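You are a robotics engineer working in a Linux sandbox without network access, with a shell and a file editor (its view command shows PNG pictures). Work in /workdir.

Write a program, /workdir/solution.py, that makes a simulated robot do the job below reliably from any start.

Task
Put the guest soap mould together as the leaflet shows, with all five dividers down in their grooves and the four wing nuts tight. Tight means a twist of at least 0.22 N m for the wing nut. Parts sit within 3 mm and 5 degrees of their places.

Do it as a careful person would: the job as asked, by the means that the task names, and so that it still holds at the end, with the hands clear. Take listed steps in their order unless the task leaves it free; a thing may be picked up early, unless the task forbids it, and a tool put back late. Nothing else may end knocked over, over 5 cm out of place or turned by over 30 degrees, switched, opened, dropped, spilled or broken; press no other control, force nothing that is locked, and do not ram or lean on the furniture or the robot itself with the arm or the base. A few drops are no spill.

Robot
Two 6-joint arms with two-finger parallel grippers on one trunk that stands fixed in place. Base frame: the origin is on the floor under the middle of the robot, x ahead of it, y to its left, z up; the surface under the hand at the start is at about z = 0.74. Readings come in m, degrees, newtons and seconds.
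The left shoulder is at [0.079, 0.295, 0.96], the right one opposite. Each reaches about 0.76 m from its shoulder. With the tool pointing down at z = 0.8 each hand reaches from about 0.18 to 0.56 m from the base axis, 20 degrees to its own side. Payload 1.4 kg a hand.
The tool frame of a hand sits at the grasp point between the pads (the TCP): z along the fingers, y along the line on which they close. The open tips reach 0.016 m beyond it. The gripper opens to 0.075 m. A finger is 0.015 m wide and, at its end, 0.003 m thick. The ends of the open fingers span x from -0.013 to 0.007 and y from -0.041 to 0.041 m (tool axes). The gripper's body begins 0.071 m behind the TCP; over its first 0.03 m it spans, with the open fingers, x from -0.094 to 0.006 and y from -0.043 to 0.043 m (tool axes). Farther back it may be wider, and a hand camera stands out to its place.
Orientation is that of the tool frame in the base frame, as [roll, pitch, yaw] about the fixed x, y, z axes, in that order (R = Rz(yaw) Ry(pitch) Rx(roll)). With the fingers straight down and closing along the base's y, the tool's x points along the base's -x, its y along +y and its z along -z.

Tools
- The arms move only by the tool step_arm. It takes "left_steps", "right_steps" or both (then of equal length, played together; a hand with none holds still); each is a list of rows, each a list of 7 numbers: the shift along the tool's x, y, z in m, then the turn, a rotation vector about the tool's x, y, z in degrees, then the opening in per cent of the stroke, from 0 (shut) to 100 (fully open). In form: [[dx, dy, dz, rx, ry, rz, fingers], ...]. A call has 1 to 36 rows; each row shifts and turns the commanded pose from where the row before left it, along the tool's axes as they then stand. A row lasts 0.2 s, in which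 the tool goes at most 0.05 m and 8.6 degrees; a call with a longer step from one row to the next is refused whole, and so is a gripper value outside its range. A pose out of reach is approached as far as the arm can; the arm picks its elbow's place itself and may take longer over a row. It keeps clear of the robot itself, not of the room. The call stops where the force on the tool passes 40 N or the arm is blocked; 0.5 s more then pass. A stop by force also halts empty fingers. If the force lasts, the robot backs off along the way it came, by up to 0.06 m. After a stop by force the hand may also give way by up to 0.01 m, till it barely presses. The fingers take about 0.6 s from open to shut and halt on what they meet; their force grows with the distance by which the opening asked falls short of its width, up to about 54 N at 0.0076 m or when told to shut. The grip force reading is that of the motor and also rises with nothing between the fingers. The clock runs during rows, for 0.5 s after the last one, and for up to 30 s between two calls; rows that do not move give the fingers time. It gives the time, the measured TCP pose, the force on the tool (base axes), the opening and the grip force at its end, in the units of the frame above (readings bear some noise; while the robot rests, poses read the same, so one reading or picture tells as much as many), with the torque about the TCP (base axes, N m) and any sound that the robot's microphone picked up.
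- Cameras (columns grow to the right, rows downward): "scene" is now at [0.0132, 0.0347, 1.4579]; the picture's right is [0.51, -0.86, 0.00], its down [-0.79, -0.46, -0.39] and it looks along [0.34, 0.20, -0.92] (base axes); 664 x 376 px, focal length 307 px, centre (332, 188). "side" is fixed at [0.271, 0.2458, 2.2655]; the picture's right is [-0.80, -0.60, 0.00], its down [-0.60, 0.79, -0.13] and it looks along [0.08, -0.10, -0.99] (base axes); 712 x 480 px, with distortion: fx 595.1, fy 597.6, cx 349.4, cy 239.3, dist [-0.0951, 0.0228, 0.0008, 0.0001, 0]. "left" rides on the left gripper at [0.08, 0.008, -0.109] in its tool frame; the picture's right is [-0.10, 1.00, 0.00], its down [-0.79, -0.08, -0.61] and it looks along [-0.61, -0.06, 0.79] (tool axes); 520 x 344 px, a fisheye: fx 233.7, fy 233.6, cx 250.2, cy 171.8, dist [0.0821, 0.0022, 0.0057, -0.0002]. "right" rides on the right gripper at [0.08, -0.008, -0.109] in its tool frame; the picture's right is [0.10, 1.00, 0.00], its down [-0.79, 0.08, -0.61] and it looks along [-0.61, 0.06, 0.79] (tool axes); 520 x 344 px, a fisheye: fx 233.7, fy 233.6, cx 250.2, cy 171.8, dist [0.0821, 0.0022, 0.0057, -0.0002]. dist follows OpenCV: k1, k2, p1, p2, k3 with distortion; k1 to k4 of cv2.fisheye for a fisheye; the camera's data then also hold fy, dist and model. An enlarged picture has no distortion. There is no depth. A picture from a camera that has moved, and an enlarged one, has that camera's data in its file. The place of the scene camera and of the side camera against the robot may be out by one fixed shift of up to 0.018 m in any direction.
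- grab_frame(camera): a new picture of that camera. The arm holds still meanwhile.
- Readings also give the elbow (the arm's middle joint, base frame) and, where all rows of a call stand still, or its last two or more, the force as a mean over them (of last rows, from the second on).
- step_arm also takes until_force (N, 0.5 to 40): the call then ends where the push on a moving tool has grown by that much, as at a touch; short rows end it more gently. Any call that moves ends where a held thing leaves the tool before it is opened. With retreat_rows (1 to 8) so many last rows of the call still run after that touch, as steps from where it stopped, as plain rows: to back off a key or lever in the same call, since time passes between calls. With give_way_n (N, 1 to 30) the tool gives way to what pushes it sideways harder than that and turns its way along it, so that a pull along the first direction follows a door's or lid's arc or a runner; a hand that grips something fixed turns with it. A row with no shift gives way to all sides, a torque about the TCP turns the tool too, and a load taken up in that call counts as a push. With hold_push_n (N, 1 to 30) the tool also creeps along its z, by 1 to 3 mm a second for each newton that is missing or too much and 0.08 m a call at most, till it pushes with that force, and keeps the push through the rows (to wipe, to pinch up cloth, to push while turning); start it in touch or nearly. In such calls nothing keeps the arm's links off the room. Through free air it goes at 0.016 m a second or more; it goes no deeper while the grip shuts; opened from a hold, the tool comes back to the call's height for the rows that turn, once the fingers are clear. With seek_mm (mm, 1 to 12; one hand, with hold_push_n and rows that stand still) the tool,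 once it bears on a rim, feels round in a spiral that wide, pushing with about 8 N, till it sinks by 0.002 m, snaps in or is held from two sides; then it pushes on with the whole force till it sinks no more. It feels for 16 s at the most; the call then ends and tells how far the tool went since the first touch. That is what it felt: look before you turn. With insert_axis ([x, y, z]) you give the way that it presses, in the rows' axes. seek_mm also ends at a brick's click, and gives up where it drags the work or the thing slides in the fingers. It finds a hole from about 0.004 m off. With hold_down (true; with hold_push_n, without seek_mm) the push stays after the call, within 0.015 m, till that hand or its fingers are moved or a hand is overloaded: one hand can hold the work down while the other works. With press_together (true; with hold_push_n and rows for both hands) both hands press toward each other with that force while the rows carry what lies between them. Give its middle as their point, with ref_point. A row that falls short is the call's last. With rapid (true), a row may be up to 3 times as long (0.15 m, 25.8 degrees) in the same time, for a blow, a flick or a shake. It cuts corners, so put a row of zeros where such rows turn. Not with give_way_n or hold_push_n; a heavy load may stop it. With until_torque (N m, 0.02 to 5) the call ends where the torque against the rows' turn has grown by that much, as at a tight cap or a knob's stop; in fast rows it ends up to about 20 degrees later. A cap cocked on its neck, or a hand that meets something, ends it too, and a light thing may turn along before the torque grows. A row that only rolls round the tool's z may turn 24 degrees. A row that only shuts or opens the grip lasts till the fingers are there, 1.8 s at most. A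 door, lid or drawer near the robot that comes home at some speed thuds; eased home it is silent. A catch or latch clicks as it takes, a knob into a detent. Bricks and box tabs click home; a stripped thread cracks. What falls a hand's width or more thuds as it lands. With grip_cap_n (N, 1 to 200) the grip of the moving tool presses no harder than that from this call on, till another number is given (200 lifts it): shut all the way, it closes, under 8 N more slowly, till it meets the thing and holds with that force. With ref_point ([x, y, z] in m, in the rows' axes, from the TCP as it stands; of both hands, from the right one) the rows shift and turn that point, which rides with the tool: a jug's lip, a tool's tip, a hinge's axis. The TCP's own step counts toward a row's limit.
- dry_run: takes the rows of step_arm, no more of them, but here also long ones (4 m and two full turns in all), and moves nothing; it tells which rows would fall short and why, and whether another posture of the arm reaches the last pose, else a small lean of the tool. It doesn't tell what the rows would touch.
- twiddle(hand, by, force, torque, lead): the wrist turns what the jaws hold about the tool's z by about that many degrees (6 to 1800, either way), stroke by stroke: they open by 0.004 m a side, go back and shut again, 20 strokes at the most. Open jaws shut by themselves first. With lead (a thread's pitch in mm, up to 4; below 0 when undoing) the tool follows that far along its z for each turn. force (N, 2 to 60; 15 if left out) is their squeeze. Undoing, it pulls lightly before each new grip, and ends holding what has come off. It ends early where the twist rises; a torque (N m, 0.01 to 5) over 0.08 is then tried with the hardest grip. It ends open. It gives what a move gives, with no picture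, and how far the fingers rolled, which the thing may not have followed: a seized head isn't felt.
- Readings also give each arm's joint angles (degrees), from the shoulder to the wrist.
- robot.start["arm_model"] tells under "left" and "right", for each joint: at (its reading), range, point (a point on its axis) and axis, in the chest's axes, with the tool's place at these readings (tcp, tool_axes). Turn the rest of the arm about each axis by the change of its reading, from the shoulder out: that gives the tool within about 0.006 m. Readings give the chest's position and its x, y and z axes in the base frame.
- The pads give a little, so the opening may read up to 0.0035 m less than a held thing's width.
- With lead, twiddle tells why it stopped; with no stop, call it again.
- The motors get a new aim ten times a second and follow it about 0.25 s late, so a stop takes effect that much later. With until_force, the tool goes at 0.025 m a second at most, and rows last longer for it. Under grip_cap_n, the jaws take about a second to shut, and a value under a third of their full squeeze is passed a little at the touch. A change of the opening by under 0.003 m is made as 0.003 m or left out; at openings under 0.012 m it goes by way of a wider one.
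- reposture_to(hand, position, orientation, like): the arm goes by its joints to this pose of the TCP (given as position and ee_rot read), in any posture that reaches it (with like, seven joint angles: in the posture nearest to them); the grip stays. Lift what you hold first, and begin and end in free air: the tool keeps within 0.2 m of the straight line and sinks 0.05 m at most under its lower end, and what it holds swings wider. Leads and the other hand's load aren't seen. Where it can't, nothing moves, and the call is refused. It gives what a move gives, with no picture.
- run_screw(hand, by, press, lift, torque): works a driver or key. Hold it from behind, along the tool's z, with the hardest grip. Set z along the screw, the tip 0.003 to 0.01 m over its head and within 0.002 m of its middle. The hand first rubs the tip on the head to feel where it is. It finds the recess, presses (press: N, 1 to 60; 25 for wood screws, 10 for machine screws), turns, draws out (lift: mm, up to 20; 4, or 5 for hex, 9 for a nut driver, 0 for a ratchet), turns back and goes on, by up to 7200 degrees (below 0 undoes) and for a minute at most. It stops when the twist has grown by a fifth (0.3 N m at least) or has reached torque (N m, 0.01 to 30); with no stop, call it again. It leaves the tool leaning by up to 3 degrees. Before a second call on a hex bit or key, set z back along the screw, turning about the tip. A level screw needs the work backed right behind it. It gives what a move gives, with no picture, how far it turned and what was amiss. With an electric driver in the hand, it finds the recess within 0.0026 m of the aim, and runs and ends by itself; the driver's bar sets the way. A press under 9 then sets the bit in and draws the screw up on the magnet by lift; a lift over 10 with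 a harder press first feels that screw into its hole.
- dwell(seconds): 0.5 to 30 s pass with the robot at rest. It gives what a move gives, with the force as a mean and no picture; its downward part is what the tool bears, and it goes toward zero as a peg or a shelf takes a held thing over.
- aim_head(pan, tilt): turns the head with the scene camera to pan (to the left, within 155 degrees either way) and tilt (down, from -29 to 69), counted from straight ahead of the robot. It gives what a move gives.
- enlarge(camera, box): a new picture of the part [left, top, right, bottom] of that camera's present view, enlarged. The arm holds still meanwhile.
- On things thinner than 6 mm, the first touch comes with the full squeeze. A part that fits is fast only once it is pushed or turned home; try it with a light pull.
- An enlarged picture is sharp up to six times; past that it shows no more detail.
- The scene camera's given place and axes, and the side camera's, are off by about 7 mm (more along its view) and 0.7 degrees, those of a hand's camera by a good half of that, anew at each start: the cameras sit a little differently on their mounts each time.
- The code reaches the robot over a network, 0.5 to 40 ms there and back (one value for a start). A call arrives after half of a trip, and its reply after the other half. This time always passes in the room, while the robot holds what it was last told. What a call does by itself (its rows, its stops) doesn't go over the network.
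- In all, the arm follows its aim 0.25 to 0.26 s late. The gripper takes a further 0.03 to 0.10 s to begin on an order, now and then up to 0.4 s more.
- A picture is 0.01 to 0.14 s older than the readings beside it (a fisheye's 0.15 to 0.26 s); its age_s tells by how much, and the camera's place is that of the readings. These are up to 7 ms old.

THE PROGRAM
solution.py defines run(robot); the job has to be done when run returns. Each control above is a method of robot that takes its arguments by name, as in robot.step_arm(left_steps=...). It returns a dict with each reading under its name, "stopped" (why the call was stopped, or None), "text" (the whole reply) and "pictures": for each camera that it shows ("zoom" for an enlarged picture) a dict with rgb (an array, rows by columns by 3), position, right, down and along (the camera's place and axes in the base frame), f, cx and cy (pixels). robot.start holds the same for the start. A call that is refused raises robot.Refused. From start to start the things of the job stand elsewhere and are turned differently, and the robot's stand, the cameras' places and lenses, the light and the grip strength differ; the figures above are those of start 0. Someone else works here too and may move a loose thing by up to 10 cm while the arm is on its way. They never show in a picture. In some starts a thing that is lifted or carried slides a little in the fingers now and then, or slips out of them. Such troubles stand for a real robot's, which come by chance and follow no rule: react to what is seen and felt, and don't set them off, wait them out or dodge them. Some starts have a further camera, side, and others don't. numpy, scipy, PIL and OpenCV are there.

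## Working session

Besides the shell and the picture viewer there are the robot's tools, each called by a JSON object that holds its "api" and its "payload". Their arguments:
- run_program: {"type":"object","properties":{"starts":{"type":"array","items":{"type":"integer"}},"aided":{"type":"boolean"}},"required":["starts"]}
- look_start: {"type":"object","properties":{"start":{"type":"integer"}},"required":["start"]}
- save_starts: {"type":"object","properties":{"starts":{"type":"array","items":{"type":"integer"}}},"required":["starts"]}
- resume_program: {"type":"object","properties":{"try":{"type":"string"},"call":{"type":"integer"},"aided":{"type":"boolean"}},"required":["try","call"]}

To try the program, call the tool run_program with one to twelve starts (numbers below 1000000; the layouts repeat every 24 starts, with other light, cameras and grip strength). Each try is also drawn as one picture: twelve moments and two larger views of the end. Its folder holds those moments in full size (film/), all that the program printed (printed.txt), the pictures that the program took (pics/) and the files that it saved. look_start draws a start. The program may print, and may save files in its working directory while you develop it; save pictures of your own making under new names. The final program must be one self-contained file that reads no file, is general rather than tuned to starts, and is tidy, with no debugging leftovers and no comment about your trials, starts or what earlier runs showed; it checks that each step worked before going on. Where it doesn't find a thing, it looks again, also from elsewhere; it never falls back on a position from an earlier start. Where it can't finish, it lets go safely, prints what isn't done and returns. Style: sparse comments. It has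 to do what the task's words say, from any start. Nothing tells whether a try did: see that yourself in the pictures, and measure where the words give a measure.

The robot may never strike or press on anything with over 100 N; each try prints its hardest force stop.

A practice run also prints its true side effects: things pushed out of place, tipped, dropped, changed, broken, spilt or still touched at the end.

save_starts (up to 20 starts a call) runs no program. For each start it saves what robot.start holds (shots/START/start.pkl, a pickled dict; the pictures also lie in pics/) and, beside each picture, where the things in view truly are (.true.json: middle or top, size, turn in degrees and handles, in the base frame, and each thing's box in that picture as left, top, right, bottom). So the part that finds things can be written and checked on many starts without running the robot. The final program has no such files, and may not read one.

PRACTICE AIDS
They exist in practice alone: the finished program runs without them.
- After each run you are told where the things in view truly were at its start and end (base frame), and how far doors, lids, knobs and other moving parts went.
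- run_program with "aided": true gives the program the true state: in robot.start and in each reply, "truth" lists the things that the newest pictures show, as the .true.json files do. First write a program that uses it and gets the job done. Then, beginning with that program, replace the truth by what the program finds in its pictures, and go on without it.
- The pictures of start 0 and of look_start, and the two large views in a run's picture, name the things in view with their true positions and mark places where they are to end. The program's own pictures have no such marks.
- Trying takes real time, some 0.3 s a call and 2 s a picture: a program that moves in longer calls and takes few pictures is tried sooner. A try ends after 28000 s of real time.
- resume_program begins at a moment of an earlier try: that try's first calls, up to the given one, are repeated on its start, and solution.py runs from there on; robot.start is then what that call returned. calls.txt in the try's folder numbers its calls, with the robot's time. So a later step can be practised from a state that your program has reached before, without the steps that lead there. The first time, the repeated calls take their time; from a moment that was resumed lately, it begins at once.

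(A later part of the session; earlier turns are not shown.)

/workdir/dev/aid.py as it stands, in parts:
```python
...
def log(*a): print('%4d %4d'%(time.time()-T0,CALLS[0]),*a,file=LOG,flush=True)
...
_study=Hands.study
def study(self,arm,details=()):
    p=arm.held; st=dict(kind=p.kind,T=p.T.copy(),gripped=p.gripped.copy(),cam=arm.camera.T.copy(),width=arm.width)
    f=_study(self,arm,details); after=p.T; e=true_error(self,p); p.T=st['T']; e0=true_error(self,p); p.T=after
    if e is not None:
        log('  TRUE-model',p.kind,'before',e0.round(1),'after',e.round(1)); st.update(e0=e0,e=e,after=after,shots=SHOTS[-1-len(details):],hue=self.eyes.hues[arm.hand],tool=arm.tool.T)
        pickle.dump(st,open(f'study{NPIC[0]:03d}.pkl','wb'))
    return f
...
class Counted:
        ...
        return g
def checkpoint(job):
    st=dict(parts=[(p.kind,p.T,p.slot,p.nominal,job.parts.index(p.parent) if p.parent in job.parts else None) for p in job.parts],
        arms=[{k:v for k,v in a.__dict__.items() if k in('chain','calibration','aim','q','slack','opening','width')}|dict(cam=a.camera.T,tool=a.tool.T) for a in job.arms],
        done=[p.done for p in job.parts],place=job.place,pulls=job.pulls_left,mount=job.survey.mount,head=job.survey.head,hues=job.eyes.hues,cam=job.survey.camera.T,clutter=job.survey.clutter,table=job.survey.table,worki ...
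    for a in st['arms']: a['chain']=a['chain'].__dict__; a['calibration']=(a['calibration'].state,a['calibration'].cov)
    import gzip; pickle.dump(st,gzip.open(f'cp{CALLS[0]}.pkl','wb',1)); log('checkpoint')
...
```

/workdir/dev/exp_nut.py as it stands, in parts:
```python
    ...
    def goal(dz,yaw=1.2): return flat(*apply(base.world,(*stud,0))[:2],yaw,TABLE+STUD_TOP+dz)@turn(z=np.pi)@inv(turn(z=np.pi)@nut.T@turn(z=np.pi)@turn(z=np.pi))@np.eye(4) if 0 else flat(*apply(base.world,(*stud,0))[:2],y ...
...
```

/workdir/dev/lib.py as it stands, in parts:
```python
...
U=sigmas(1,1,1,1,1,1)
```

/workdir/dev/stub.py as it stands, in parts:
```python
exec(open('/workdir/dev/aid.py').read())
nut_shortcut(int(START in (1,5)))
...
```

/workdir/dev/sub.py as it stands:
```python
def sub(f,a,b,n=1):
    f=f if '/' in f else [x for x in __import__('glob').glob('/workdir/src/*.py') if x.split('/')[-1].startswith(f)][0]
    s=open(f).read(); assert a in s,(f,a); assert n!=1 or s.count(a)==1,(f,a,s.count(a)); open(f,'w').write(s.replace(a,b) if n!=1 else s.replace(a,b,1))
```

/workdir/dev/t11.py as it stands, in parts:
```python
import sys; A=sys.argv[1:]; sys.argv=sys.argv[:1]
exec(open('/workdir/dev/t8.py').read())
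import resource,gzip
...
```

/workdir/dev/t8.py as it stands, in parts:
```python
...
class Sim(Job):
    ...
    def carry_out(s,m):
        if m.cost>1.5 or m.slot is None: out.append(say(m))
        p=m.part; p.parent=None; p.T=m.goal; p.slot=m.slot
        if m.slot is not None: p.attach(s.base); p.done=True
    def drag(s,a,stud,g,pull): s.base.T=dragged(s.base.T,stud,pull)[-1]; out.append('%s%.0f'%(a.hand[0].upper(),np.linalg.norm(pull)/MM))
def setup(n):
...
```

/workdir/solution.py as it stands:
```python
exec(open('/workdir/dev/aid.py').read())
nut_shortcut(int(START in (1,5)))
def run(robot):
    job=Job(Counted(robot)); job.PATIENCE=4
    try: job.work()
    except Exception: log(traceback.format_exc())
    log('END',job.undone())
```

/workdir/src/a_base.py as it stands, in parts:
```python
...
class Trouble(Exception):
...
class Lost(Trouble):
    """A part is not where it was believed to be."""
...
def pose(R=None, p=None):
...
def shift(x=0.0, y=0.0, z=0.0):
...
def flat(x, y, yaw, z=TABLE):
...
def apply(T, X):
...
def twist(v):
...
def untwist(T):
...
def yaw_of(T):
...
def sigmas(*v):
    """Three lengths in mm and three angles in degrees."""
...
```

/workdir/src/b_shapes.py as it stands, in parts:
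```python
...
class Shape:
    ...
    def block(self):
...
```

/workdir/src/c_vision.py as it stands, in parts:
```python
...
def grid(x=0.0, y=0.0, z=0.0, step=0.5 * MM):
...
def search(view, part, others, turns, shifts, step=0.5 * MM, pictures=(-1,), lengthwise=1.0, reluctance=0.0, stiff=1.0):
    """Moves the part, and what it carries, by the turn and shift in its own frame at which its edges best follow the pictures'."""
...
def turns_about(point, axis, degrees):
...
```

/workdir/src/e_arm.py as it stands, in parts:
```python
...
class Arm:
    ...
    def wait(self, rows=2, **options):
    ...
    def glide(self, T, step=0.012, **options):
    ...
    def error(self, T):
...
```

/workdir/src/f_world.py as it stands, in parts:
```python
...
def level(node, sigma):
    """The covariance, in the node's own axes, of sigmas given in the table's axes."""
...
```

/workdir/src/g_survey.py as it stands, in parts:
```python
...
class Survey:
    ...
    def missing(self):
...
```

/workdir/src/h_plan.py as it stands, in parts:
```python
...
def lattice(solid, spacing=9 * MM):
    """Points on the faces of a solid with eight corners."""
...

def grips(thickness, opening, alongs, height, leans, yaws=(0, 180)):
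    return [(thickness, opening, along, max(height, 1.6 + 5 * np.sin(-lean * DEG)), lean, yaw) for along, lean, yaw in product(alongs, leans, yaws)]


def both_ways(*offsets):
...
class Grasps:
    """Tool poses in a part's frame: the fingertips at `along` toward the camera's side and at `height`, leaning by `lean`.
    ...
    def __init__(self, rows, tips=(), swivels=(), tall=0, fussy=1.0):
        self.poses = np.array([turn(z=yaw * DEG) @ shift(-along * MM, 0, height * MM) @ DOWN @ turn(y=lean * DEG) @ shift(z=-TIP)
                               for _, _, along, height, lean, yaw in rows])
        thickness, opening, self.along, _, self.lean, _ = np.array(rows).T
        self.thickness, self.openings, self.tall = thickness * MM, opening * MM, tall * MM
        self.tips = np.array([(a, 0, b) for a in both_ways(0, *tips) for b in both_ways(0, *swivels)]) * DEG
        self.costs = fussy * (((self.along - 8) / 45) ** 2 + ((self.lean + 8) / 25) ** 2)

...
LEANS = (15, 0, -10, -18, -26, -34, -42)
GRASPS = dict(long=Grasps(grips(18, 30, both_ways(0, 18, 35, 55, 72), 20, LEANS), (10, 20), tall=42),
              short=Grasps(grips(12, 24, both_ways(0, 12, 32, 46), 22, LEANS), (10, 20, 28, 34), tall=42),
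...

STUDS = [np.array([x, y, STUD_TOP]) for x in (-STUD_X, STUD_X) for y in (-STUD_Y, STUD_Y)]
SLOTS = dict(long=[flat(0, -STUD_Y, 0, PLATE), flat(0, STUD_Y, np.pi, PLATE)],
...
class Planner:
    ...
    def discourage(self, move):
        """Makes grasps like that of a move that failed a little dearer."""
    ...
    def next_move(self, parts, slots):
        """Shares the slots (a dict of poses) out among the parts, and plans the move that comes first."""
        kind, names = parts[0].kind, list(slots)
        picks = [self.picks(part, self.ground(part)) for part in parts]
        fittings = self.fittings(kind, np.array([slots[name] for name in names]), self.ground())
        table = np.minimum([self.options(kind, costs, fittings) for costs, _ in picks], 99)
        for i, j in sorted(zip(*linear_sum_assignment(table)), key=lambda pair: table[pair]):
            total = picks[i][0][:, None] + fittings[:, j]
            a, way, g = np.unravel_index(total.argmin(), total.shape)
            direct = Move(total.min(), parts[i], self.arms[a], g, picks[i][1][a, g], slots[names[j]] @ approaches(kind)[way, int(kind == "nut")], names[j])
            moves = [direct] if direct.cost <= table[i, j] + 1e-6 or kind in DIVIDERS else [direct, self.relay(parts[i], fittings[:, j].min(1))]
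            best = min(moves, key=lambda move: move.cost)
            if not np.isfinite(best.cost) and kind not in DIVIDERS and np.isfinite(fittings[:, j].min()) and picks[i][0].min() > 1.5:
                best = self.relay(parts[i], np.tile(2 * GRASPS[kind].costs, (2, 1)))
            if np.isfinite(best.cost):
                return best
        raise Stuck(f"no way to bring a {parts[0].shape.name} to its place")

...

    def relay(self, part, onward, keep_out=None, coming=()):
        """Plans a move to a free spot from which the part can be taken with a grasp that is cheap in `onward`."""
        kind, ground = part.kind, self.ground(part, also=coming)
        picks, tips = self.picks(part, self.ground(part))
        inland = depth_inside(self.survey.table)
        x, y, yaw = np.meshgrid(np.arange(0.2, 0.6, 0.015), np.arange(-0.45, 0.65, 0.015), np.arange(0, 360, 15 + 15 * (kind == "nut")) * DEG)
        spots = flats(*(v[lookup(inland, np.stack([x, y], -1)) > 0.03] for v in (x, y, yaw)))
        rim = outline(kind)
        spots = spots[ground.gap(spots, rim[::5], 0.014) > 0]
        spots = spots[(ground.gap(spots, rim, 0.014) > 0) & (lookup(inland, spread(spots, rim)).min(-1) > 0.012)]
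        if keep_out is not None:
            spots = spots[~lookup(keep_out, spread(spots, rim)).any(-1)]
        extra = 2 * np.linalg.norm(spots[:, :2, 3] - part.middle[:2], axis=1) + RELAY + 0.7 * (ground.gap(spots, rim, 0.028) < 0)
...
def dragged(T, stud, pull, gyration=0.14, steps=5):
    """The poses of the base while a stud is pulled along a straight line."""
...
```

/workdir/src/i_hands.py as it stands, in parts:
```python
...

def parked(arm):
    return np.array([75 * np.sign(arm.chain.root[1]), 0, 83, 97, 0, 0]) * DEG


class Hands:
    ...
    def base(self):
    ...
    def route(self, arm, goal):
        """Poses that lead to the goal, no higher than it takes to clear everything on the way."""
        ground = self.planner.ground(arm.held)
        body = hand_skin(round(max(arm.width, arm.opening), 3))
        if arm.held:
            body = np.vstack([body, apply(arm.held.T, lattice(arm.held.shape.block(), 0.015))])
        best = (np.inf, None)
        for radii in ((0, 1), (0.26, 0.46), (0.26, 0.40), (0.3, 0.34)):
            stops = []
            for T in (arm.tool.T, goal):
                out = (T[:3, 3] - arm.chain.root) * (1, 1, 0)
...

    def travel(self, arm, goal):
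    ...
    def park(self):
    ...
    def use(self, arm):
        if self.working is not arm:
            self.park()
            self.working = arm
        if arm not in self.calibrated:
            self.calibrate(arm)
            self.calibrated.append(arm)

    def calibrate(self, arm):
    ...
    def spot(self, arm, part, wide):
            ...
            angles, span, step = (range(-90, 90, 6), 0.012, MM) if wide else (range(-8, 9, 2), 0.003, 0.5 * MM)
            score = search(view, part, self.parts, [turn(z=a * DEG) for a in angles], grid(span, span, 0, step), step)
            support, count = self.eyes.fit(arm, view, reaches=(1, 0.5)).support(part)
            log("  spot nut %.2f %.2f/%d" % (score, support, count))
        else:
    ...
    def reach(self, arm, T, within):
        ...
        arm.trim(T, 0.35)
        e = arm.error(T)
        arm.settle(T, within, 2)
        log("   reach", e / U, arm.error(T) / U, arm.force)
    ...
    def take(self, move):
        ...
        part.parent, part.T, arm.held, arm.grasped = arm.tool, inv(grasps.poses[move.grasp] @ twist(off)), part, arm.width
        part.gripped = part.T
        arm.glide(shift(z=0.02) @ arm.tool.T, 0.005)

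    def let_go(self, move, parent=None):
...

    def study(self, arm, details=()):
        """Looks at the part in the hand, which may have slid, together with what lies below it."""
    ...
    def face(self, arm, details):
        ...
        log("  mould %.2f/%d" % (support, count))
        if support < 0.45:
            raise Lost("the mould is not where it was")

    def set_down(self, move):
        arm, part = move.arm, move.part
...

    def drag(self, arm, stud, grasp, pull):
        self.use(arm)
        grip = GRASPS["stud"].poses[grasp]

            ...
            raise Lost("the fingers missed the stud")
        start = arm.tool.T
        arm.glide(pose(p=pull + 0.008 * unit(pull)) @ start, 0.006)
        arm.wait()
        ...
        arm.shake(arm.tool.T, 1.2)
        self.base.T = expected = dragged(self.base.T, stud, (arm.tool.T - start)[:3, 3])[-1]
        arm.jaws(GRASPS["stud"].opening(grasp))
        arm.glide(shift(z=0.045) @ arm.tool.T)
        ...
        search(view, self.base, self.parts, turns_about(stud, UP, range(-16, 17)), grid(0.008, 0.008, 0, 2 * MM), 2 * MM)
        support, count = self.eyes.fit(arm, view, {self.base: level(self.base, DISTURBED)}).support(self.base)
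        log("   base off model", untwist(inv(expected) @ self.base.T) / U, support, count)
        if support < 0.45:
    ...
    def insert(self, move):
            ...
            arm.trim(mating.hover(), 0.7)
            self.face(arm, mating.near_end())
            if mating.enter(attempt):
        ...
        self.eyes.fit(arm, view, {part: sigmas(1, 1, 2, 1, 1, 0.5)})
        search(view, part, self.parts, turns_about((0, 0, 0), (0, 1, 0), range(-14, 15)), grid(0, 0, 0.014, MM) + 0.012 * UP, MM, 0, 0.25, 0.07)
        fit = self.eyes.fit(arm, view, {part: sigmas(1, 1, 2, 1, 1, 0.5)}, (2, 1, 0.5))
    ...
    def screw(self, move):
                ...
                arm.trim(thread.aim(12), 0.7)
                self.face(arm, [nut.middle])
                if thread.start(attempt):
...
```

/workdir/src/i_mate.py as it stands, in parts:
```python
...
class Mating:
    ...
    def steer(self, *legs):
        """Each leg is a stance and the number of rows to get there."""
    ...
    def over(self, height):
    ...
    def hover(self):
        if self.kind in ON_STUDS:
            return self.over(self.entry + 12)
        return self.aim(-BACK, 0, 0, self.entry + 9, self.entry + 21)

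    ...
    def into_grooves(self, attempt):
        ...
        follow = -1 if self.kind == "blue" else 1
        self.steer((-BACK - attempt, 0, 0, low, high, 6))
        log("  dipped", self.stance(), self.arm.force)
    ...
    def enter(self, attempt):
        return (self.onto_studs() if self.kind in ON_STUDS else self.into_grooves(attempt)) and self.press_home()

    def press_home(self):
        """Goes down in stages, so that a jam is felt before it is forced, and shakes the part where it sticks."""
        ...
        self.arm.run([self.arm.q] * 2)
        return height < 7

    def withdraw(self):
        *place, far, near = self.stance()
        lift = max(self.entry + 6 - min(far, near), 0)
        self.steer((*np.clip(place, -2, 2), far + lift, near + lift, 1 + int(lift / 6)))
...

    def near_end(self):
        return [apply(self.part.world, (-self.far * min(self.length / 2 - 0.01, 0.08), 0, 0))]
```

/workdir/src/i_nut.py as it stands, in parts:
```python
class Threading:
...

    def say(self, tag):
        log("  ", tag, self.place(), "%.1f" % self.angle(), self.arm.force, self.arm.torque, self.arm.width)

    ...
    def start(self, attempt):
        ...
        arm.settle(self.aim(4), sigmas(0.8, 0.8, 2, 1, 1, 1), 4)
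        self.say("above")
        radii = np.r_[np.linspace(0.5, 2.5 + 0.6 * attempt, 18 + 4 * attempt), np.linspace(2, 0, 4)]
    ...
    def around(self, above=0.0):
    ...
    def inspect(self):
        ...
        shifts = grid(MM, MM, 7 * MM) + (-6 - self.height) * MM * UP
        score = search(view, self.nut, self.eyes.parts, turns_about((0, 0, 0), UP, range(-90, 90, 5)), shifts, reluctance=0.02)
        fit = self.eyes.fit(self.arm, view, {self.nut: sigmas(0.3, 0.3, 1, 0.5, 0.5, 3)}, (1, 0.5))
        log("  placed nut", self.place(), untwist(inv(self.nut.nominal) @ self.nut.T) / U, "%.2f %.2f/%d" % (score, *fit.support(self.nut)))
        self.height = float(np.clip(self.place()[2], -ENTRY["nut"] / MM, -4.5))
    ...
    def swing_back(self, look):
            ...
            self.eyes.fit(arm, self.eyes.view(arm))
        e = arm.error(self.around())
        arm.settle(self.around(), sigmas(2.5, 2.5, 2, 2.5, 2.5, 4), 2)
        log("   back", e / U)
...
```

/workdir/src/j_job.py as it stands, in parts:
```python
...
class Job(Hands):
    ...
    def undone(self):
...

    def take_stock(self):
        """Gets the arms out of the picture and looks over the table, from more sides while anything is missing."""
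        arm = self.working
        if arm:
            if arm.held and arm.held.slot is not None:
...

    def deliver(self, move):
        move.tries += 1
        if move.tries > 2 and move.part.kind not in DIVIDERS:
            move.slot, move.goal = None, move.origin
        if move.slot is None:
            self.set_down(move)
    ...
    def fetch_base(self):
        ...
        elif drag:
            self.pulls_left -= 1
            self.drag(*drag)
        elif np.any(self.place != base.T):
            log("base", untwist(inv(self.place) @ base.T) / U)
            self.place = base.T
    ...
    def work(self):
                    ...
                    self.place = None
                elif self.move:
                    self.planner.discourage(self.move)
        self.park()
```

```bash
cd /workdir; cat > /tmp/e1.py <<'EOF'
exec(open('/workdir/dev/sub.py').read())
# deeper grips
sub('h_',"thickness, opening, self.along, _, self.lean, _ = np.array(rows).T","thickness, opening, self.along, height, self.lean, _ = np.array(rows).T")
sub('h_',"self.costs = fussy * (((self.along - 8) / 45) ** 2 + ((self.lean + 8) / 25) ** 2)","self.costs = fussy * (((self.along - 8) / 45) ** 2 + ((self.lean + 8) / 25) ** 2 + (height - height.min()) / 18)")
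sub('h_',"""def grips(thickness, opening, alongs, height, leans, yaws=(0, 180)):
    return [(thickness, opening, along, max(height, 1.6 + 5 * np.sin(-lean * DEG)), lean, yaw) for along, lean, yaw in product(alongs, leans, yaws)]
""","""def grips(thickness, opening, alongs, heights, leans, yaws=(0, 180)):
    return [(thickness, opening, along, max(height, 1.6 + 5 * np.sin(-lean * DEG)), lean, yaw)
            for along, height, lean, yaw in product(alongs, heights, leans, yaws) if height == max(heights) or -30 < lean < 10]
""")
s=open('src/h_plan.py').read()
a=s.index("GRASPS = dict(long="); b=s.index("STUDS = [")
s=s[:a]+'''STEEP = (0, -12, -20, -28, -36, -42, -48)
GRASPS = dict(long=Grasps(grips(18, 30, both_ways(0, 18, 35, 55, 72), (12, 20), LEANS), (10, 20), tall=42),
              short=Grasps(grips(12, 24, both_ways(0, 12, 32, 46), (13, 22), LEANS), (10, 20, 28, 34), tall=42),
              yellow=Grasps(grips(3.2, 15, both_ways(14, 26, 58, 70), (24, 33), LEANS)),
              blue=Grasps(grips(3.2, 15, both_ways(0, 7, 36, 44, 52), (28, 34), LEANS)),
              bar=Grasps(grips(30, 42, both_ways(0, 10, 38, 52), [3], LEANS)),
              nut=Grasps(grips(14.6, 33, [0], [0], STEEP) + grips(3.4, 22, [12.5], [9], STEEP) + grips(34, 48, [-1], [6], (0, -15), (90, 270))
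                         + grips(34, 48, [-5], [6], (-28, -38, -46), (90, 270)), (10, 20), (18, 34), 18),
              stud=Grasps(grips(6, 24, [0], [0], (0, -15, -28, -38), range(0, 360, 20)), fussy=0.3))

'''+s[b:]
open('src/h_plan.py','w').write(s)
sub('h_','''    def relay(self, part, onward, keep_out=None, coming=()):
        """Plans a move to a free spot from which the part can be taken with a grasp that is cheap in `onward`."""
        kind, ground = part.kind, self.ground(part, also=coming)
        picks, tips = self.picks(part, self.ground(part))
''','''    def relay(self, part, onward=None, keep_out=None, coming=(), begun=None):
        """Plans a move to a free spot from which the part can be taken with a grasp that is cheap in `onward`."""
        kind, ground = part.kind, self.ground(part, also=coming)
        picks, tips = self.picks(part, self.ground(part))
        if begun:
            picks = np.full_like(picks, np.inf)
            picks[self.arms.index(begun.arm), begun.grasp] = 0
        if onward is None:
            onward = np.tile(2 * GRASPS[kind].costs, (2, 1))
''')
sub('h_',"best = self.relay(parts[i], np.tile(2 * GRASPS[kind].costs, (2, 1)))","best = self.relay(parts[i])")
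# hands
sub('i_h',"body = np.vstack([body, apply(arm.held.T, lattice(arm.held.shape.block(), 0.015))])","body = np.vstack([body, apply(arm.held.T @ shift(z=-SLIDE), lattice(arm.held.shape.block(), 0.015))])")
sub('i_h',"def parked(arm):","SLIDE = 7 * MM\n\n\ndef parked(arm):")
sub('i_h','''        part.gripped = part.T
        arm.glide(shift(z=0.02) @ arm.tool.T, 0.005)
''','''        if part.kind in DIVIDERS:
            view = self.close_up(arm)
            search(view, part, [part], turns_about(0.04 * UP, (0, 1, 0), np.arange(-2, 2.1, 0.5)), grid(3 * MM, 0, 0, 0.25 * MM), 0.4 * MM, (0, -1), 0.05, 0.03)
            Fit([view], [part], {part: sigmas(1.5, 0.3, 0.2, 0.4, 1.2, 0.5)}, reaches=(1, 0.5))
            log("  reference", untwist(grasps.poses[move.grasp] @ twist(off) @ part.T) / U)
        part.gripped = part.T
        arm.glide(shift(z=0.02) @ arm.tool.T, 0.005)
''')
s=open('src/i_hands.py').read()
a=s.index("    def study(self"); b=s.index("    def drag(self")
s=s[:a]+'''    def close_up(self, arm):
        """A view with the held part's near end enlarged."""
        part = arm.held
        near = np.sign(apply(inv(part.T), arm.camera.T[:3, 3])[0]) * min(part.shape.size[0] / 2 - 0.01, 0.08)
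        return self.eyes.view(arm, [part.middle if part.kind == "nut" else apply(part.world, (near, 0, 0))])

    def study(self, arm):
        """Looks at the part in the hand, which may have slid, together with what lies below it."""
        part, view = arm.held, self.close_up(arm)
        before, pivot = part.T, apply(inv(part.T), 0.6 * TIP * UP)
        if part.kind == "nut":
            search(view, part, [part], turns_about(pivot, (0, 1, 0), range(-18, 19, 3)), grid(2 * MM, 0, 4 * MM) - 3 * MM * UP, reluctance=0.1)
        else:
            shifts = grid(4 * MM, 0, 12 * MM, MM) - 9 * MM * UP
            search(view, part, [part], turns_about(pivot, (0, 1, 0), range(-24, 25, 2)), shifts, MM, (0, -1), 0.25, 0.08, (8, 1, 1))
        slid = untwist(inv(before) @ part.T)
        if np.any(np.abs(slid) > sigmas(4.5, 9, 2.6, 9, 3.5, 9)):
            log("  SLID", slid / U)
            part.gripped = part.T
        else:
            part.T = before
        expected = part.gripped @ twist(untwist(inv(part.gripped) @ part.T) * (1, 0, 1, 0, 1, 0))
        fit = self.eyes.fit(arm, view, {part: (sigmas(2, 0.3, 1.0, 0.4, 1.5, 0.5), expected)}, (3, 2, 1, 0.5))
        log("  study", slid[::2] / U[::2], "across %.2f/%d" % fit.support(part, across=True))
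        return fit

    def face(self, move):
        """Studies the held part over the mould; makes sure that the mould is there and that the grip is still good."""
        support, count = self.study(move.arm).support(self.base, *[p for p in self.parts if p.parent is self.base])
        log("  mould %.2f/%d" % (support, count))
        if support < 0.45:
            raise Lost("the mould is not where it was")
        part = move.part
        depth = part.shape.size[2] - apply(inv(part.T), TIP * UP)[2]
        pivoted = np.linalg.norm(untwist(GRASPS[part.kind].poses[move.grasp] @ part.T)[3:])
        if part.kind not in DIVIDERS and (depth < dict(bar=4, nut=12).get(part.kind, 9) * MM or pivoted > 14 * DEG):
            move.tries = np.inf
            raise Trouble(f"the {part.shape.name} has slid too far in the fingers")

    def set_down(self, move):
        arm, part = move.arm, move.part
        self.travel(arm, shift(z=0.02) @ move.goal @ inv(part.T))
        self.study(arm)
        self.reach(arm, shift(z=0.006) @ move.goal @ inv(part.T), sigmas(3, 3, 3, 1, 1, 2))
        arm.glide(shift(z=-0.003) @ move.goal @ inv(part.T), 0.003)
        arm.wait()
        log("set down", untwist(inv(move.goal) @ part.world) / U)
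        self.let_go(move)
        part.T = flat(*part.T[:2, 3], yaw_of(part.T))
        arm.glide(shift(z=part.shape.size[2] + 0.01) @ arm.tool.T, 0.008)

'''+s[b:]
open('src/i_hands.py','w').write(s)
sub('i_h',"self.face(arm, mating.near_end())","self.face(move)")
sub('i_h',"self.face(arm, [nut.middle])","self.face(move)")
sub('i_h',"+ 0.012 * UP, MM, 0, 0.25, 0.07)","+ 0.012 * UP, MM, (0,), 0.25, 0.07)")
sub('i_m','''

    def near_end(self):
        return [apply(self.part.world, (-self.far * min(self.length / 2 - 0.01, 0.08), 0, 0))]''','')
sub('i_m',"return self.over(self.entry + 12)\n        return self.aim(-BACK, 0, 0, self.entry + 9, self.entry + 21)","return self.over(self.entry + 18)\n        return self.aim(-BACK, 0, 0, self.entry + 15, self.entry + 27)")
sub('i_m',"self.steer((-BACK - attempt, 0, 0, low, high, 6))","self.steer((-BACK - attempt, 0, 0, low, high, 7))")
sub('i_m',"        return height < 7\n","        return height < (7 if attempt == 0 else 18)\n")
sub('i_m',"and self.press_home()","and self.press_home(attempt)")
sub('i_m',"def press_home(self):","def press_home(self, attempt):")
sub('i_h','''        if support < 0.45:
            raise Lost("the base did not follow")
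''','''        if support < 0.45:
            raise Lost("the base did not follow")
        return (apply(self.base.T, stud) - before) @ pull > 0.3 * pull @ pull
''')
sub('i_h',"        start = arm.tool.T\n        arm.glide(pose(p=pull","        start, before = arm.tool.T, apply(self.base.T, stud)\n        arm.glide(pose(p=pull")
sub('i_h',"    def drag(self, arm, stud, grasp, pull):\n","    def drag(self, arm, stud, grasp, pull):\n        \"\"\"Pulls the base by a stud, and tells whether it came along.\"\"\"\n")
sub('j_','''            self.pulls_left -= 1
            self.drag(*drag)
''','''            self.pulls_left -= 1
            if not self.drag(*drag):
                self.pulls_left //= 3
''')
sub('j_','''        if move.tries > 2 and move.part.kind not in DIVIDERS:
            move.slot, move.goal = None, move.origin
''','''        if move.tries > 2 and move.part.kind not in DIVIDERS:
            self.put_aside(move)
''')
sub('j_','''    def deliver(self, move):
''','''    def put_aside(self, move):
        """Gives a move whose part is in the hand a free spot for its goal."""
        aside = None if move.part.kind in DIVIDERS else self.planner.relay(move.part, begun=move).goal
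        move.slot, move.goal = None, move.origin if aside is None else aside

    def deliver(self, move):
''')
sub('j_','''                elif self.move:
                    self.planner.discourage(self.move)
        self.park()
''','''                elif self.move:
                    self.planner.discourage(self.move)

    def finish(self):
        """Leaves the hands empty and clear, and says what is left to do."""
        with suppress(Trouble):
            if self.move and self.move.arm.held and self.move.part.slot is None:
                self.put_aside(self.move)
                self.set_down(self.move)
        with suppress(Trouble):
            self.withdraw()
        for kind, count in self.undone().items():
            print(f"Not done: {count} x {SHAPES[kind].name}")


def run(robot):
    job = Job(robot)
    job.work()
    job.finish()
''')
sub('j_','''    def take_stock(self):
        """Gets the arms out of the picture and looks over the table, from more sides while anything is missing."""
        arm = self.working
''','''    def withdraw(self):
        arm = self.working
''')
sub('j_','''            self.park()
        for pan, tilt''','''            self.park()

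    def take_stock(self):
        """Gets the arms out of the picture and looks over the table, from more sides while anything is missing."""
        self.withdraw()
        for pan, tilt''')
sub('/workdir/dev/aid.py',"def study(self,arm,details=()):","def study(self,arm):")
sub('/workdir/dev/aid.py',"f=_study(self,arm,details)","f=_study(self,arm)")
sub('/workdir/dev/aid.py',"shots=SHOTS[-1-len(details):]","shots=SHOTS[-2:]")
sub('/workdir/dev/t8.py',"out.append('%s%.0f'%(a.hand[0].upper(),np.linalg.norm(pull)/MM))","out.append('%s%.0f'%(a.hand[0].upper(),np.linalg.norm(pull)/MM)); return True")
sub('/workdir/dev/t8.py',"if m.cost>1.5 or m.slot is None","if m.cost>2 or m.slot is None")
EOF
python3 /tmp/e1.py && (python3 dev/t8.py a 0 1 2 3 4 5 6 7 8 9 10 11 > /tmp/t8a.txt 2>&1 & python3 dev/t8.py b 12 13 14 15 16 17 18 19 20 21 22 23 > /tmp/t8b.txt 2>&1; wait; cat /tmp/t8a.txt /tmp/t8b.txt)
```

```text
Still running in the background as job /tmp/bash_jobs.1000/0b5aba9b66d1 (pid 6384).
```

```bash
cd /workdir; cat > dev/build.py <<'EOF'
import glob,re,sys,ast
src=''.join(open(f).read() for f in sorted(glob.glob('/workdir/src/*.py')))
out=[]
for l in src.split('\n'):
    s=l.strip()
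    if s.startswith(('log(','self.say(','checkpoint(')) or s.endswith('# dev'): continue
    out.append(l)
t='\n'.join(out)
t=re.sub(r'\n{3,}(?=    def |    @)','\n\n',t); t=re.sub(r'\n{4,}','\n\n\n',t).rstrip()+'\n'
tree=ast.parse(t)
for f in ast.walk(tree):
    if isinstance(f,ast.FunctionDef):
        st={n.id for n in ast.walk(f) if isinstance(n,ast.Name) and isinstance(n.ctx,ast.Store)}|{a.arg for a in f.args.args}
        ld={n.id for n in ast.walk(f) if isinstance(n,ast.Name) and isinstance(n.ctx,ast.Load)}
        u=st-ld-{'_','self'}
        if u: print('unused in',f.name,u)
names=[n.name for n in ast.walk(tree) if isinstance(n,(ast.FunctionDef,ast.ClassDef))]+[x.id for n in tree.body if isinstance(n,ast.Assign) for g in n.targets for x in ast.walk(g) if isinstance(x,ast.Name)]
print('never used:',[n for n in names if len(re.findall(r'\b%s\b'%n,t))<2])
import builtins
defined=set(names)|set(dir(builtins))|{(a.asname or a.name) for n in ast.walk(tree) if isinstance(n,(ast.Import,ast.ImportFrom)) for a in n.names}|{n.id for n in ast.walk(tree) if isinstance(n,ast.Name) and isinstance(n.ctx,ast.Store)}|{n.arg for n in ast.walk(tree) if isinstance(n,ast.arg)}|{n.name for n in ast.walk(tree) if isinstance(n,ast.ExceptHandler)}
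print('undefined:',{n.id for n in ast.walk(tree) if isinstance(n,ast.Name)}-defined, 'lines',t.count('\n'),'longest',max(map(len,t.split('\n'))))
open(sys.argv[1] if len(sys.argv)>1 else '/workdir/dev/built.py','w').write(t)
EOF
cat > /tmp/e2.py <<'EOF'
exec(open('/workdir/dev/sub.py').read())
sub('i_n','    def say(self, tag):\n','    def say(self, tag):  # dev\n')
sub('i_n','        e = arm.error(self.around())\n','        e = arm.error(self.around())  # dev\n')
sub('i_h','        e = arm.error(T)\n','        e = arm.error(T)  # dev\n')
sub('i_n','score = search(view, self.nut','search(view, self.nut')
sub('i_n','fit = self.eyes.fit(self.arm, view, {self.nut','self.eyes.fit(self.arm, view, {self.nut')
sub('i_n',', "%.2f %.2f/%d" % (score, *fit.support(self.nut)))',')')
sub('i_h','score = search(view, part, self.parts, [turn','search(view, part, self.parts, [turn')
sub('i_h','log("  spot nut %.2f %.2f/%d" % (score, support, count))','log("  spot nut %.2f/%d" % (support, count))')
EOF
python3 /tmp/e2.py; python3 dev/build.py
```

```text
unused in face {'count'}
unused in drag {'count', 'expected'}
never used: ['WHITE']
undefined: set() lines 2264 longest 160
```

```bash
cd /workdir; cat /tmp/t8a.txt /tmp/t8b.txt | cut -c1-520
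```

```text
0 65s [ 0.32  0.09 94.79] bar RELAY l c3.6 dx10 l-10 | bar RELAY r c3.6 dx10 l-10 | L90 | L50 | L90 | nut RELAY r c4.4 dx0 l-36
1 64s [ 0.4   0.03 89.68] bar RELAY l c3.6 dx10 l-10 | bar RELAY l c3.6 dx10 l-10 | nut RELAY r c3.5 dx0 l-12 | nut RELAY r c3.6 dx0 l-12 | R90 | L90 | L84 | long RELAY l c3.3 dx0 l-10 | short>1 l c4.3 dx12 l-10 tip20/0 | nut RELAY r c8.5 dx12 l-48 tip0/18
2 56s [ 0.37  0.06 79.83] bar RELAY l c3.7 dx10 l-10 | L50 | long RELAY l c3.6 dx0 l-10 | L90 | short>0 l c4.4 dx-12 l-10 tip-20/0 | blue>2 r c2.1 dx44 l-18
3 105s [  0.35   0.1  104.77] bar RELAY l c3.8 dx10 l-10 | bar RELAY l c3.8 dx10 l-10 | nut RELAY l c3.3 dx0 l-12 | nut RELAY l c3.4 dx-1 l0 | L90 | long RELAY l c5.4 dx55 l-26 | L90 | L50 | L50 | blue>2 r c2.6 dx44 l-18
4 74s [ 0.32  0.09 78.72] short RELAY l c3.4 dx-12 l0 | bar RELAY l c3.6 dx10 l-10 | bar RELAY l c3.8 dx10 l-10 | nut RELAY l c3.9 dx0 l-12 | L50 | L90 | L41 | blue>2 r c2.2 dx44 l-18 | nut>1 l c2.0 dx0 l-28
5 51s [  0.35   0.04 177.51] bar RELAY l c3.6 dx10 l-10 | bar RELAY r c3.7 dx10 l-10 | R90 | nut RELAY l c4.0 dx12 l0 | L90 | long RELAY l c3.3 dx0 l0 | nut RELAY l c3.9 dx-1 l0 | nut RELAY r c4.0 dx-1 l0
6 52s [ 0.38  0.12 92.52] bar RELAY l c4.6 dx10 l-18 | bar RELAY r c4.3 dx38 l-26 | nut RELAY l c3.3 dx0 l-12 | nut RELAY r c3.5 dx0 l0 | L90 | long RELAY l c3.5 dx0 l-10 | L90 | L36 | short>0 l c3.8 dx12 l0 tip-20/0 | yellow>0 l c2.9 dx26 l-34 | blue>0 r c2.4 dx44 l-18 | blue>2 r c4.0 dx36 l-34 | nut>0 l c2.1 dx0 l-12
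7 75s [ 0.4   0.24 90.71] bar RELAY l c3.8 dx10 l-10 | bar RELAY l c4.7 dx10 l-26 | L50 | L90 | L90 | L50 | short RELAY l c3.2 dx12 l-18 | blue>2 l c2.1 dx44 l-26 | blue>1 l c3.0 dx36 l-34
8 71s [ 0.38  0.   90.17] bar RELAY l c4.4 dx10 l-10 | bar RELAY l c4.6 dx10 l-10 | L90 | R90 | R50 | nut RELAY r c3.4 dx12 l-20 | nut RELAY r c4.6 dx12 l-20 | L50 | long RELAY l c3.1 dx0 l-10 | nut RELAY r c4.5 dx0 l0
9 60s [ 0.35  0.08 88.5 ] bar RELAY r c3.4 dx10 l-10 | bar RELAY l c4.2 dx10 l-10 | nut RELAY l c3.8 dx0 l-12 | R50 | L90 | long RELAY l c5.0 dx-35 l-10 | L90 | L50 | L25 | long RELAY l c3.3 dx0 l-10 | short RELAY l c3.0 dx12 l-10 | nut RELAY r c5.8 dx12 l-48
10 63s [ 0.38  0.08 91.18] bar RELAY r c3.5 dx10 l-10 | bar RELAY l c3.4 dx10 l-10 | nut RELAY l c3.8 dx0 l-12 | nut RELAY r c3.7 dx0 l-12 | L90 | long RELAY l c4.6 dx-35 l0 | bar RELAY l c3.8 dx0 l-10 | L90 | L50 | short RELAY l c3.1 dx12 l-10 | nut RELAY l c4.7 dx-5 l-38
11 72s [ 0.33  0.07 94.41] bar RELAY l c3.9 dx10 l-10 | bar RELAY l c3.8 dx10 l-10 | nut RELAY l c3.2 dx0 l-12 | R50 | L90 | L90 | L34
12 90s [ 0.35  0.14 95.29] short RELAY l c3.2 dx12 l-10 | bar RELAY l c3.5 dx10 l-10 | bar RELAY l c3.3 dx10 l-10 | nut RELAY l c3.3 dx0 l0 | L90 | short RELAY l c3.1 dx12 l-10 | L90 | L25 | L34 | long RELAY l c4.0 dx35 l-34 | short RELAY l c3.3 dx12 l-10 | blue>0 r c2.1 dx44 l-18 | blue>2 l c2.5 dx44 l-18 | nut RELAY r c4.9 dx12 l-42
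13 80s [ 0.35  0.18 86.36] bar RELAY l c3.4 dx10 l-10 | bar RELAY l c3.5 dx10 l-10 | nut RELAY r c3.7 dx0 l-20 | nut RELAY l c4.0 dx0 l0 | L90 | long RELAY l c4.1 dx35 l-18 | L90 | L90 | L38 | short RELAY l c3.0 dx12 l-10 | blue>2 l c2.3 dx44 l-18 | blue>0 l c4.0 dx36 l-26
14 68s [ 0.36  0.01 85.53] bar RELAY l c3.7 dx10 l-10 | bar RELAY l c4.6 dx10 l-10 | L90 | L50 | R90 | L37 | short RELAY l c3.5 dx12 l-26
15 66s [ 0.4   0.15 -0.61] bar RELAY l c3.6 dx10 l-10 | bar RELAY l c3.6 dx10 l-10 | nut RELAY l c3.7 dx0 l-12 | L90 | L90 | blue>1 r c2.1 dx44 l-26 | blue>0 l c2.5 dx44 l-26 | blue>2 l c3.4 dx44 l-34 | nut>2 l c2.2 dx0 l-12
16 60s [ 0.37  0.07 75.49] bar RELAY l c3.7 dx10 l-10 | bar RELAY r c3.7 dx10 l-10 | L90 | nut RELAY l c3.3 dx0 l0 | L50 | L50
17 54s [ 0.44  0.03 86.5 ] bar RELAY l c3.7 dx10 l-10 | bar RELAY l c4.4 dx10 l-10 | nut RELAY r c3.4 dx0 l-12 | nut RELAY r c4.2 dx0 l0 | R90 | L90 | bar RELAY l c4.3 dx10 l-10 | R90 | long RELAY l c3.9 dx0 l-18 | blue>2 r c2.6 dx44 l-18 | nut RELAY r c5.7 dx12 l-20 | nut RELAY r c4.8 dx0 l-20
18 63s [ 0.39  0.07 86.99] bar RELAY r c3.5 dx10 l-10 | bar RELAY l c3.7 dx10 l-10 | nut RELAY r c4.7 dx12 l0 | nut RELAY l c3.3 dx0 l-12 | R50 | L90 | long RELAY l c4.4 dx18 l-18 | L90 | nut RELAY l c3.9 dx-1 l-15 | L90 | L23 | long RELAY l c3.6 dx35 l-18 | blue>2 r c2.1 dx44 l-18 | nut RELAY r c4.0 dx0 l-12
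19 71s [ 0.33  0.14 82.37] bar RELAY l c3.7 dx10 l-10 | nut RELAY l c4.2 dx0 l0 | L90 | long RELAY l c3.4 dx0 l-10 | L71 | L25 | blue>0 r c2.0 dx44 l-18 | blue>2 l c3.2 dx-7 l-34 | nut RELAY l c6.6 dx12 l-36 tip0/34
20 63s [ 0.44  0.24 91.14] bar RELAY l c4.4 dx10 l-10 | nut RELAY l c4.0 dx-1 l-15 | L50 | L90 | long RELAY l c5.0 dx-55 l-18 | L42 | blue>0 l c2.2 dx44 l-26 | blue>2 l c2.3 dx44 l-18 | blue>1 l c3.3 dx44 l-34 | nut>1 l c2.3 dx0 l-20
21 76s [ 0.33  0.11 84.15] bar RELAY l c3.2 dx0 l-10 | bar RELAY l c3.6 dx10 l-10 | nut RELAY r c3.6 dx12 l-20 | nut RELAY l c3.9 dx0 l-12 | L50 | L90 | nut RELAY l c3.2 dx0 l-12 | L90 | L50 | short RELAY l c3.1 dx12 l-10 | blue>2 r c2.9 dx44 l-18
22 71s [ 0.33  0.14 91.71] bar RELAY l c4.1 dx10 l-10 | bar RELAY l c4.2 dx-10 l0 | nut RELAY r c3.7 dx0 l-12 | L90 | L90 | L50 | L25 | blue>0 r c2.1 dx44 l-18 | blue>2 l c2.9 dx-7 l-34 | nut RELAY r c4.9 dx12 l-42
23 89s [ 0.36  0.07 93.21] bar RELAY l c3.5 dx10 l-10 | bar RELAY l c3.9 dx38 l-10 | nut RELAY r c3.8 dx0 l0 | nut RELAY r c3.6 dx0 l-20 | L50 | long RELAY l c4.0 dx0 l0 | R90 | L90 | L50 | long RELAY l c3.3 dx0 l-10 | short>1 l c4.5 dx12 l-26 tip20/0 | nut RELAY r c4.5 dx0 l0
```

```bash
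cd /workdir; cat > /tmp/e3.py <<'EOF'
exec(open('/workdir/dev/sub.py').read())
sub('i_h','''        support, count = self.study(move.arm).support(self.base, *[p for p in self.parts if p.parent is self.base])
        log("  mould %.2f/%d" % (support, count))''','''        support = self.study(move.arm).support(self.base, *[p for p in self.parts if p.parent is self.base])[0]
        log("  mould %.2f" % support)''')
sub('i_h','self.base.T = expected = dragged(self.base.T, stud, (arm.tool.T - start)[:3, 3])[-1]\n','self.base.T = dragged(self.base.T, stud, (arm.tool.T - start)[:3, 3])[-1]\n        expected = self.base.T  # dev\n')
sub('i_h','support, count = self.eyes.fit(arm, view, {self.base: level(self.base, DISTURBED)}).support(self.base)\n','support = self.eyes.fit(arm, view, {self.base: level(self.base, DISTURBED)}).support(self.base)[0]\n')
sub('i_h','/ U, support, count)','/ U, support)')
EOF
python3 /tmp/e3.py; python3 dev/build.py
cat > dev/stub.py <<'EOF'
exec(open('/workdir/dev/aid.py').read())
def run(robot):
    job=Job(Counted(robot)); job.PATIENCE=6
    try: job.work(); job.finish()
    except Exception: log(traceback.format_exc())
    log('END',job.undone())
EOF
cp dev/stub.py solution.py
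```

```text
never used: ['WHITE']
undefined: set() lines 2264 longest 160
```

{"api": "run_program", "payload": {"starts": [27,30,31,33], "aided": true}}

```text
start 27: the program ran to its end; ended at 679 s after 411 calls; force stops 0; side effects: gm side0 is still touched; picture: runs/031_start27/film.png
truly, at the start (base frame, m): mould base middle [0.539, 0.166, 0.783], turned -85.0 degrees; long mould wall middle [0.507, 0.356, 0.761], turned 7.0 degrees; short mould wall middle [0.296, 0.401, 0.761], turned 95.0 degrees; clamp bar middle [0.282, 0.173, 0.747], turned -81.0 degrees; long mould wall middle [0.485, 0.407, 0.761], turned 180.0 degrees; short mould wall middle [0.389, 0.497, 0.761], turned -147.0 degrees; clamp bar middle [0.372, 0.183, 0.747], turned -88.0 degrees; long divider middle [0.552, -0.016, 0.771], turned 4.0 degrees; long divider middle [0.554, -0.051, 0.771], turned 4.0 degrees; short divider middle [0.556, -0.085, 0.771], turned 4.0 degrees; short divider middle [0.559, -0.12, 0.771], turned 4.0 degrees; short divider middle [0.561, -0.155, 0.771], turned 4.0 degrees; wing nut middle [0.31, -0.149, 0.749], turned -130.0 degrees; wing nut middle [0.267, -0.022, 0.749], turned 165.0 degrees; wing nut middle [0.365, -0.027, 0.749], turned -93.0 degrees; wing nut middle [0.386, -0.159, 0.749], turned 76.0 degrees
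truly, at the end (base frame, m): mould base middle [0.351, 0.102, 0.783], turned -87.0 degrees; long mould wall middle [0.277, 0.098, 0.866], turned -87.0 degrees; short mould wall middle [0.296, 0.401, 0.761], turned 95.0 degrees; clamp bar middle [0.337, -0.091, 0.747], turned -180.0 degrees; long mould wall middle [0.485, 0.407, 0.761], turned 180.0 degrees; short mould wall middle [0.389, 0.497, 0.761], turned -147.0 degrees; clamp bar middle [0.527, 0.466, 0.747], turned 1.0 degrees; long divider middle [0.552, -0.016, 0.771], turned 4.0 degrees; long divider middle [0.554, -0.051, 0.771], turned 4.0 degrees; short divider middle [0.556, -0.085, 0.771], turned 4.0 degrees; short divider middle [0.559, -0.12, 0.771], turned 4.0 degrees; short divider middle [0.561, -0.155, 0.771], turned 4.0 degrees; wing nut middle [0.31, -0.149, 0.749], turned -130.0 degrees; wing nut middle [0.365, 0.345, 0.749], turned -149.0 degrees; wing nut middle [0.444, -0.149, 0.749], turned -180.0 degrees; wing nut middle [0.386, -0.159, 0.749], turned 76.0 degrees
Not done: 2 x long wall
Not done: 2 x short wall
Not done: 2 x long divider
Not done: 3 x short divider
Not done: 2 x clamp bar
Not done: 4 x wing nut

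start 30: the program ran to its end; ended at 1603 s after 796 calls; force stops 0; side effects: none; picture: runs/031_start30/film.png
truly, at the start (base frame, m): mould base middle [0.531, 0.188, 0.783], turned -88.0 degrees; long mould wall middle [0.427, 0.367, 0.761], turned 4.0 degrees; short mould wall middle [0.376, 0.513, 0.761], turned -177.0 degrees; clamp bar middle [0.338, 0.218, 0.747], turned -102.0 degrees; long mould wall middle [0.48, 0.427, 0.761], turned 175.0 degrees; short mould wall middle [0.66, 0.211, 0.761], turned 97.0 degrees; clamp bar middle [0.405, 0.194, 0.747], turned -88.0 degrees; long divider middle [0.594, -0.009, 0.771], turned -6.0 degrees; long divider middle [0.59, -0.044, 0.771], turned -6.0 degrees; short divider middle [0.587, -0.079, 0.771], turned -6.0 degrees; short divider middle [0.583, -0.114, 0.771], turned -6.0 degrees; short divider middle [0.58, -0.149, 0.771], turned -6.0 degrees; wing nut middle [0.326, 0.012, 0.749], turned 153.0 degrees; wing nut middle [0.319, -0.089, 0.749], turned 74.0 degrees; wing nut middle [0.356, -0.087, 0.749], turned -93.0 degrees; wing nut middle [0.387, 0.004, 0.749], turned 73.0 degrees
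truly, at the end (base frame, m): mould base middle [0.398, 0.125, 0.783], turned -87.0 degrees; long mould wall middle [0.325, 0.121, 0.781], turned -87.0 degrees; short mould wall middle [0.394, 0.215, 0.781], turned -178.0 degrees; clamp bar middle [0.402, 0.017, 0.809], turned 3.0 degrees; long mould wall middle [0.47, 0.127, 0.781], turned 93.0 degrees; short mould wall middle [0.403, 0.034, 0.781], turned 2.0 degrees; clamp bar middle [0.393, 0.232, 0.809], turned 3.0 degrees; long divider middle [0.419, 0.125, 0.785], turned -87.0 degrees; long divider middle [0.377, 0.124, 0.785], turned 93.0 degrees; short divider middle [0.395, 0.167, 0.785], turned 2.0 degrees; short divider middle [0.4, 0.082, 0.785], turned 2.0 degrees; short divider middle [0.398, 0.125, 0.785], turned 2.0 degrees; wing nut middle [0.331, 0.014, 0.826], turned 82.0 degrees; wing nut middle [0.465, 0.236, 0.826], turned -166.0 degrees; wing nut middle [0.321, 0.229, 0.826], turned 10.0 degrees; wing nut middle [0.475, 0.02, 0.826], turned -179.0 degrees

start 31: the program ran to its end; ended at 1333 s after 654 calls; force stops 0; side effects: none; picture: runs/031_start31/film.png
truly, at the start (base frame, m): mould base middle [0.588, 0.244, 0.783], turned 90.0 degrees; long mould wall middle [0.546, 0.411, 0.761], turned -174.0 degrees; short mould wall middle [0.468, 0.612, 0.761], turned 8.0 degrees; clamp bar middle [0.386, 0.194, 0.747], turned -140.0 degrees; long mould wall middle [0.528, 0.496, 0.761], turned 174.0 degrees; short mould wall middle [0.375, 0.558, 0.761], turned 0.0 degrees; clamp bar middle [0.34, 0.421, 0.747], turned -84.0 degrees; long divider middle [0.544, 0.081, 0.771], turned 2.0 degrees; long divider middle [0.545, 0.046, 0.771], turned 2.0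 degrees; short divider middle [0.546, 0.011, 0.771], turned 2.0 degrees; short divider middle [0.547, -0.024, 0.771], turned 2.0 degrees; short divider middle [0.548, -0.059, 0.771], turned 2.0 degrees; wing nut middle [0.36, 0.025, 0.749], turned -158.0 degrees; wing nut middle [0.411, -0.099, 0.749], turned 36.0 degrees; wing nut middle [0.379, -0.041, 0.749], turned 96.0 degrees; wing nut middle [0.342, -0.111, 0.749], turned 21.0 degrees
truly, at the end (base frame, m): mould base middle [0.471, 0.245, 0.783], turned 89.0 degrees; long mould wall middle [0.544, 0.244, 0.781], turned 89.0 degrees; short mould wall middle [0.472, 0.336, 0.781], turned 180.0 degrees; clamp bar middle [0.472, 0.352, 0.809], turned 179.0 degrees; long mould wall middle [0.399, 0.245, 0.781], turned -91.0 degrees; short mould wall middle [0.471, 0.153, 0.781], turned 0.0 degrees; clamp bar middle [0.471, 0.136, 0.809], turned 179.0 degrees; long divider middle [0.493, 0.244, 0.785], turned -91.0 degrees; long divider middle [0.45, 0.245, 0.785], turned -91.0 degrees; short divider middle [0.472, 0.244, 0.785], turned 0.0 degrees; short divider middle [0.471, 0.201, 0.785], turned 0.0 degrees; short divider middle [0.472, 0.287, 0.785], turned 0.0 degrees; wing nut middle [0.544, 0.352, 0.826], turned -129.0 degrees; wing nut middle [0.542, 0.136, 0.826], turned 44.0 degrees; wing nut middle [0.398, 0.138, 0.826], turned -166.0 degrees; wing nut middle [0.4, 0.353, 0.826], turned 46.0 degrees

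start 33: the program ran to its end; ended at 1644 s after 783 calls; force stops 0; side effects: none; picture: runs/031_start33/film.png
truly, at the start (base frame, m): mould base middle [0.531, 0.077, 0.783], turned -91.0 degrees; long mould wall middle [0.515, 0.251, 0.761], turned -180.0 degrees; short mould wall middle [0.343, 0.408, 0.761], turned 61.0 degrees; clamp bar middle [0.273, 0.0, 0.747], turned -90.0 degrees; long mould wall middle [0.512, 0.29, 0.761], turned -179.0 degrees; short mould wall middle [0.463, 0.407, 0.761], turned -25.0 degrees; clamp bar middle [0.373, 0.136, 0.747], turned -85.0 degrees; long divider middle [0.5, -0.079, 0.771], turned -1.0 degrees; long divider middle [0.5, -0.114, 0.771], turned -1.0 degrees; short divider middle [0.499, -0.149, 0.771], turned -1.0 degrees; short divider middle [0.499, -0.184, 0.771], turned -1.0 degrees; short divider middle [0.498, -0.219, 0.771], turned -1.0 degrees; wing nut middle [0.296, -0.119, 0.749], turned 157.0 degrees; wing nut middle [0.278, -0.202, 0.749], turned -163.0 degrees; wing nut middle [0.332, -0.057, 0.749], turned 151.0 degrees; wing nut middle [0.727, -0.108, 0.749], turned 9.0 degrees
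truly, at the end (base frame, m): mould base middle [0.355, 0.077, 0.783], turned -90.0 degrees; long mould wall middle [0.428, 0.077, 0.781], turned 90.0 degrees; short mould wall middle [0.357, -0.014, 0.781], turned 0.0 degrees; clamp bar middle [0.355, 0.185, 0.809], turned 0.0 degrees; long mould wall middle [0.283, 0.077, 0.781], turned -90.0 degrees; short mould wall middle [0.354, 0.168, 0.781], turned -180.0 degrees; clamp bar middle [0.356, -0.032, 0.809], turned -180.0 degrees; long divider middle [0.334, 0.077, 0.785], turned 91.0 degrees; long divider middle [0.377, 0.077, 0.785], turned 91.0 degrees; short divider middle [0.356, 0.077, 0.785], turned 0.0 degrees; short divider middle [0.356, 0.034, 0.785], turned 0.0 degrees; short divider middle [0.354, 0.121, 0.785], turned 0.0 degrees; wing nut middle [0.427, 0.186, 0.826], turned -169.0 degrees; wing nut middle [0.284, -0.031, 0.826], turned -98.0 degrees; wing nut middle [0.428, -0.03, 0.826], turned -176.0 degrees; wing nut middle [0.283, 0.185, 0.826], turned 177.0 degrees
```

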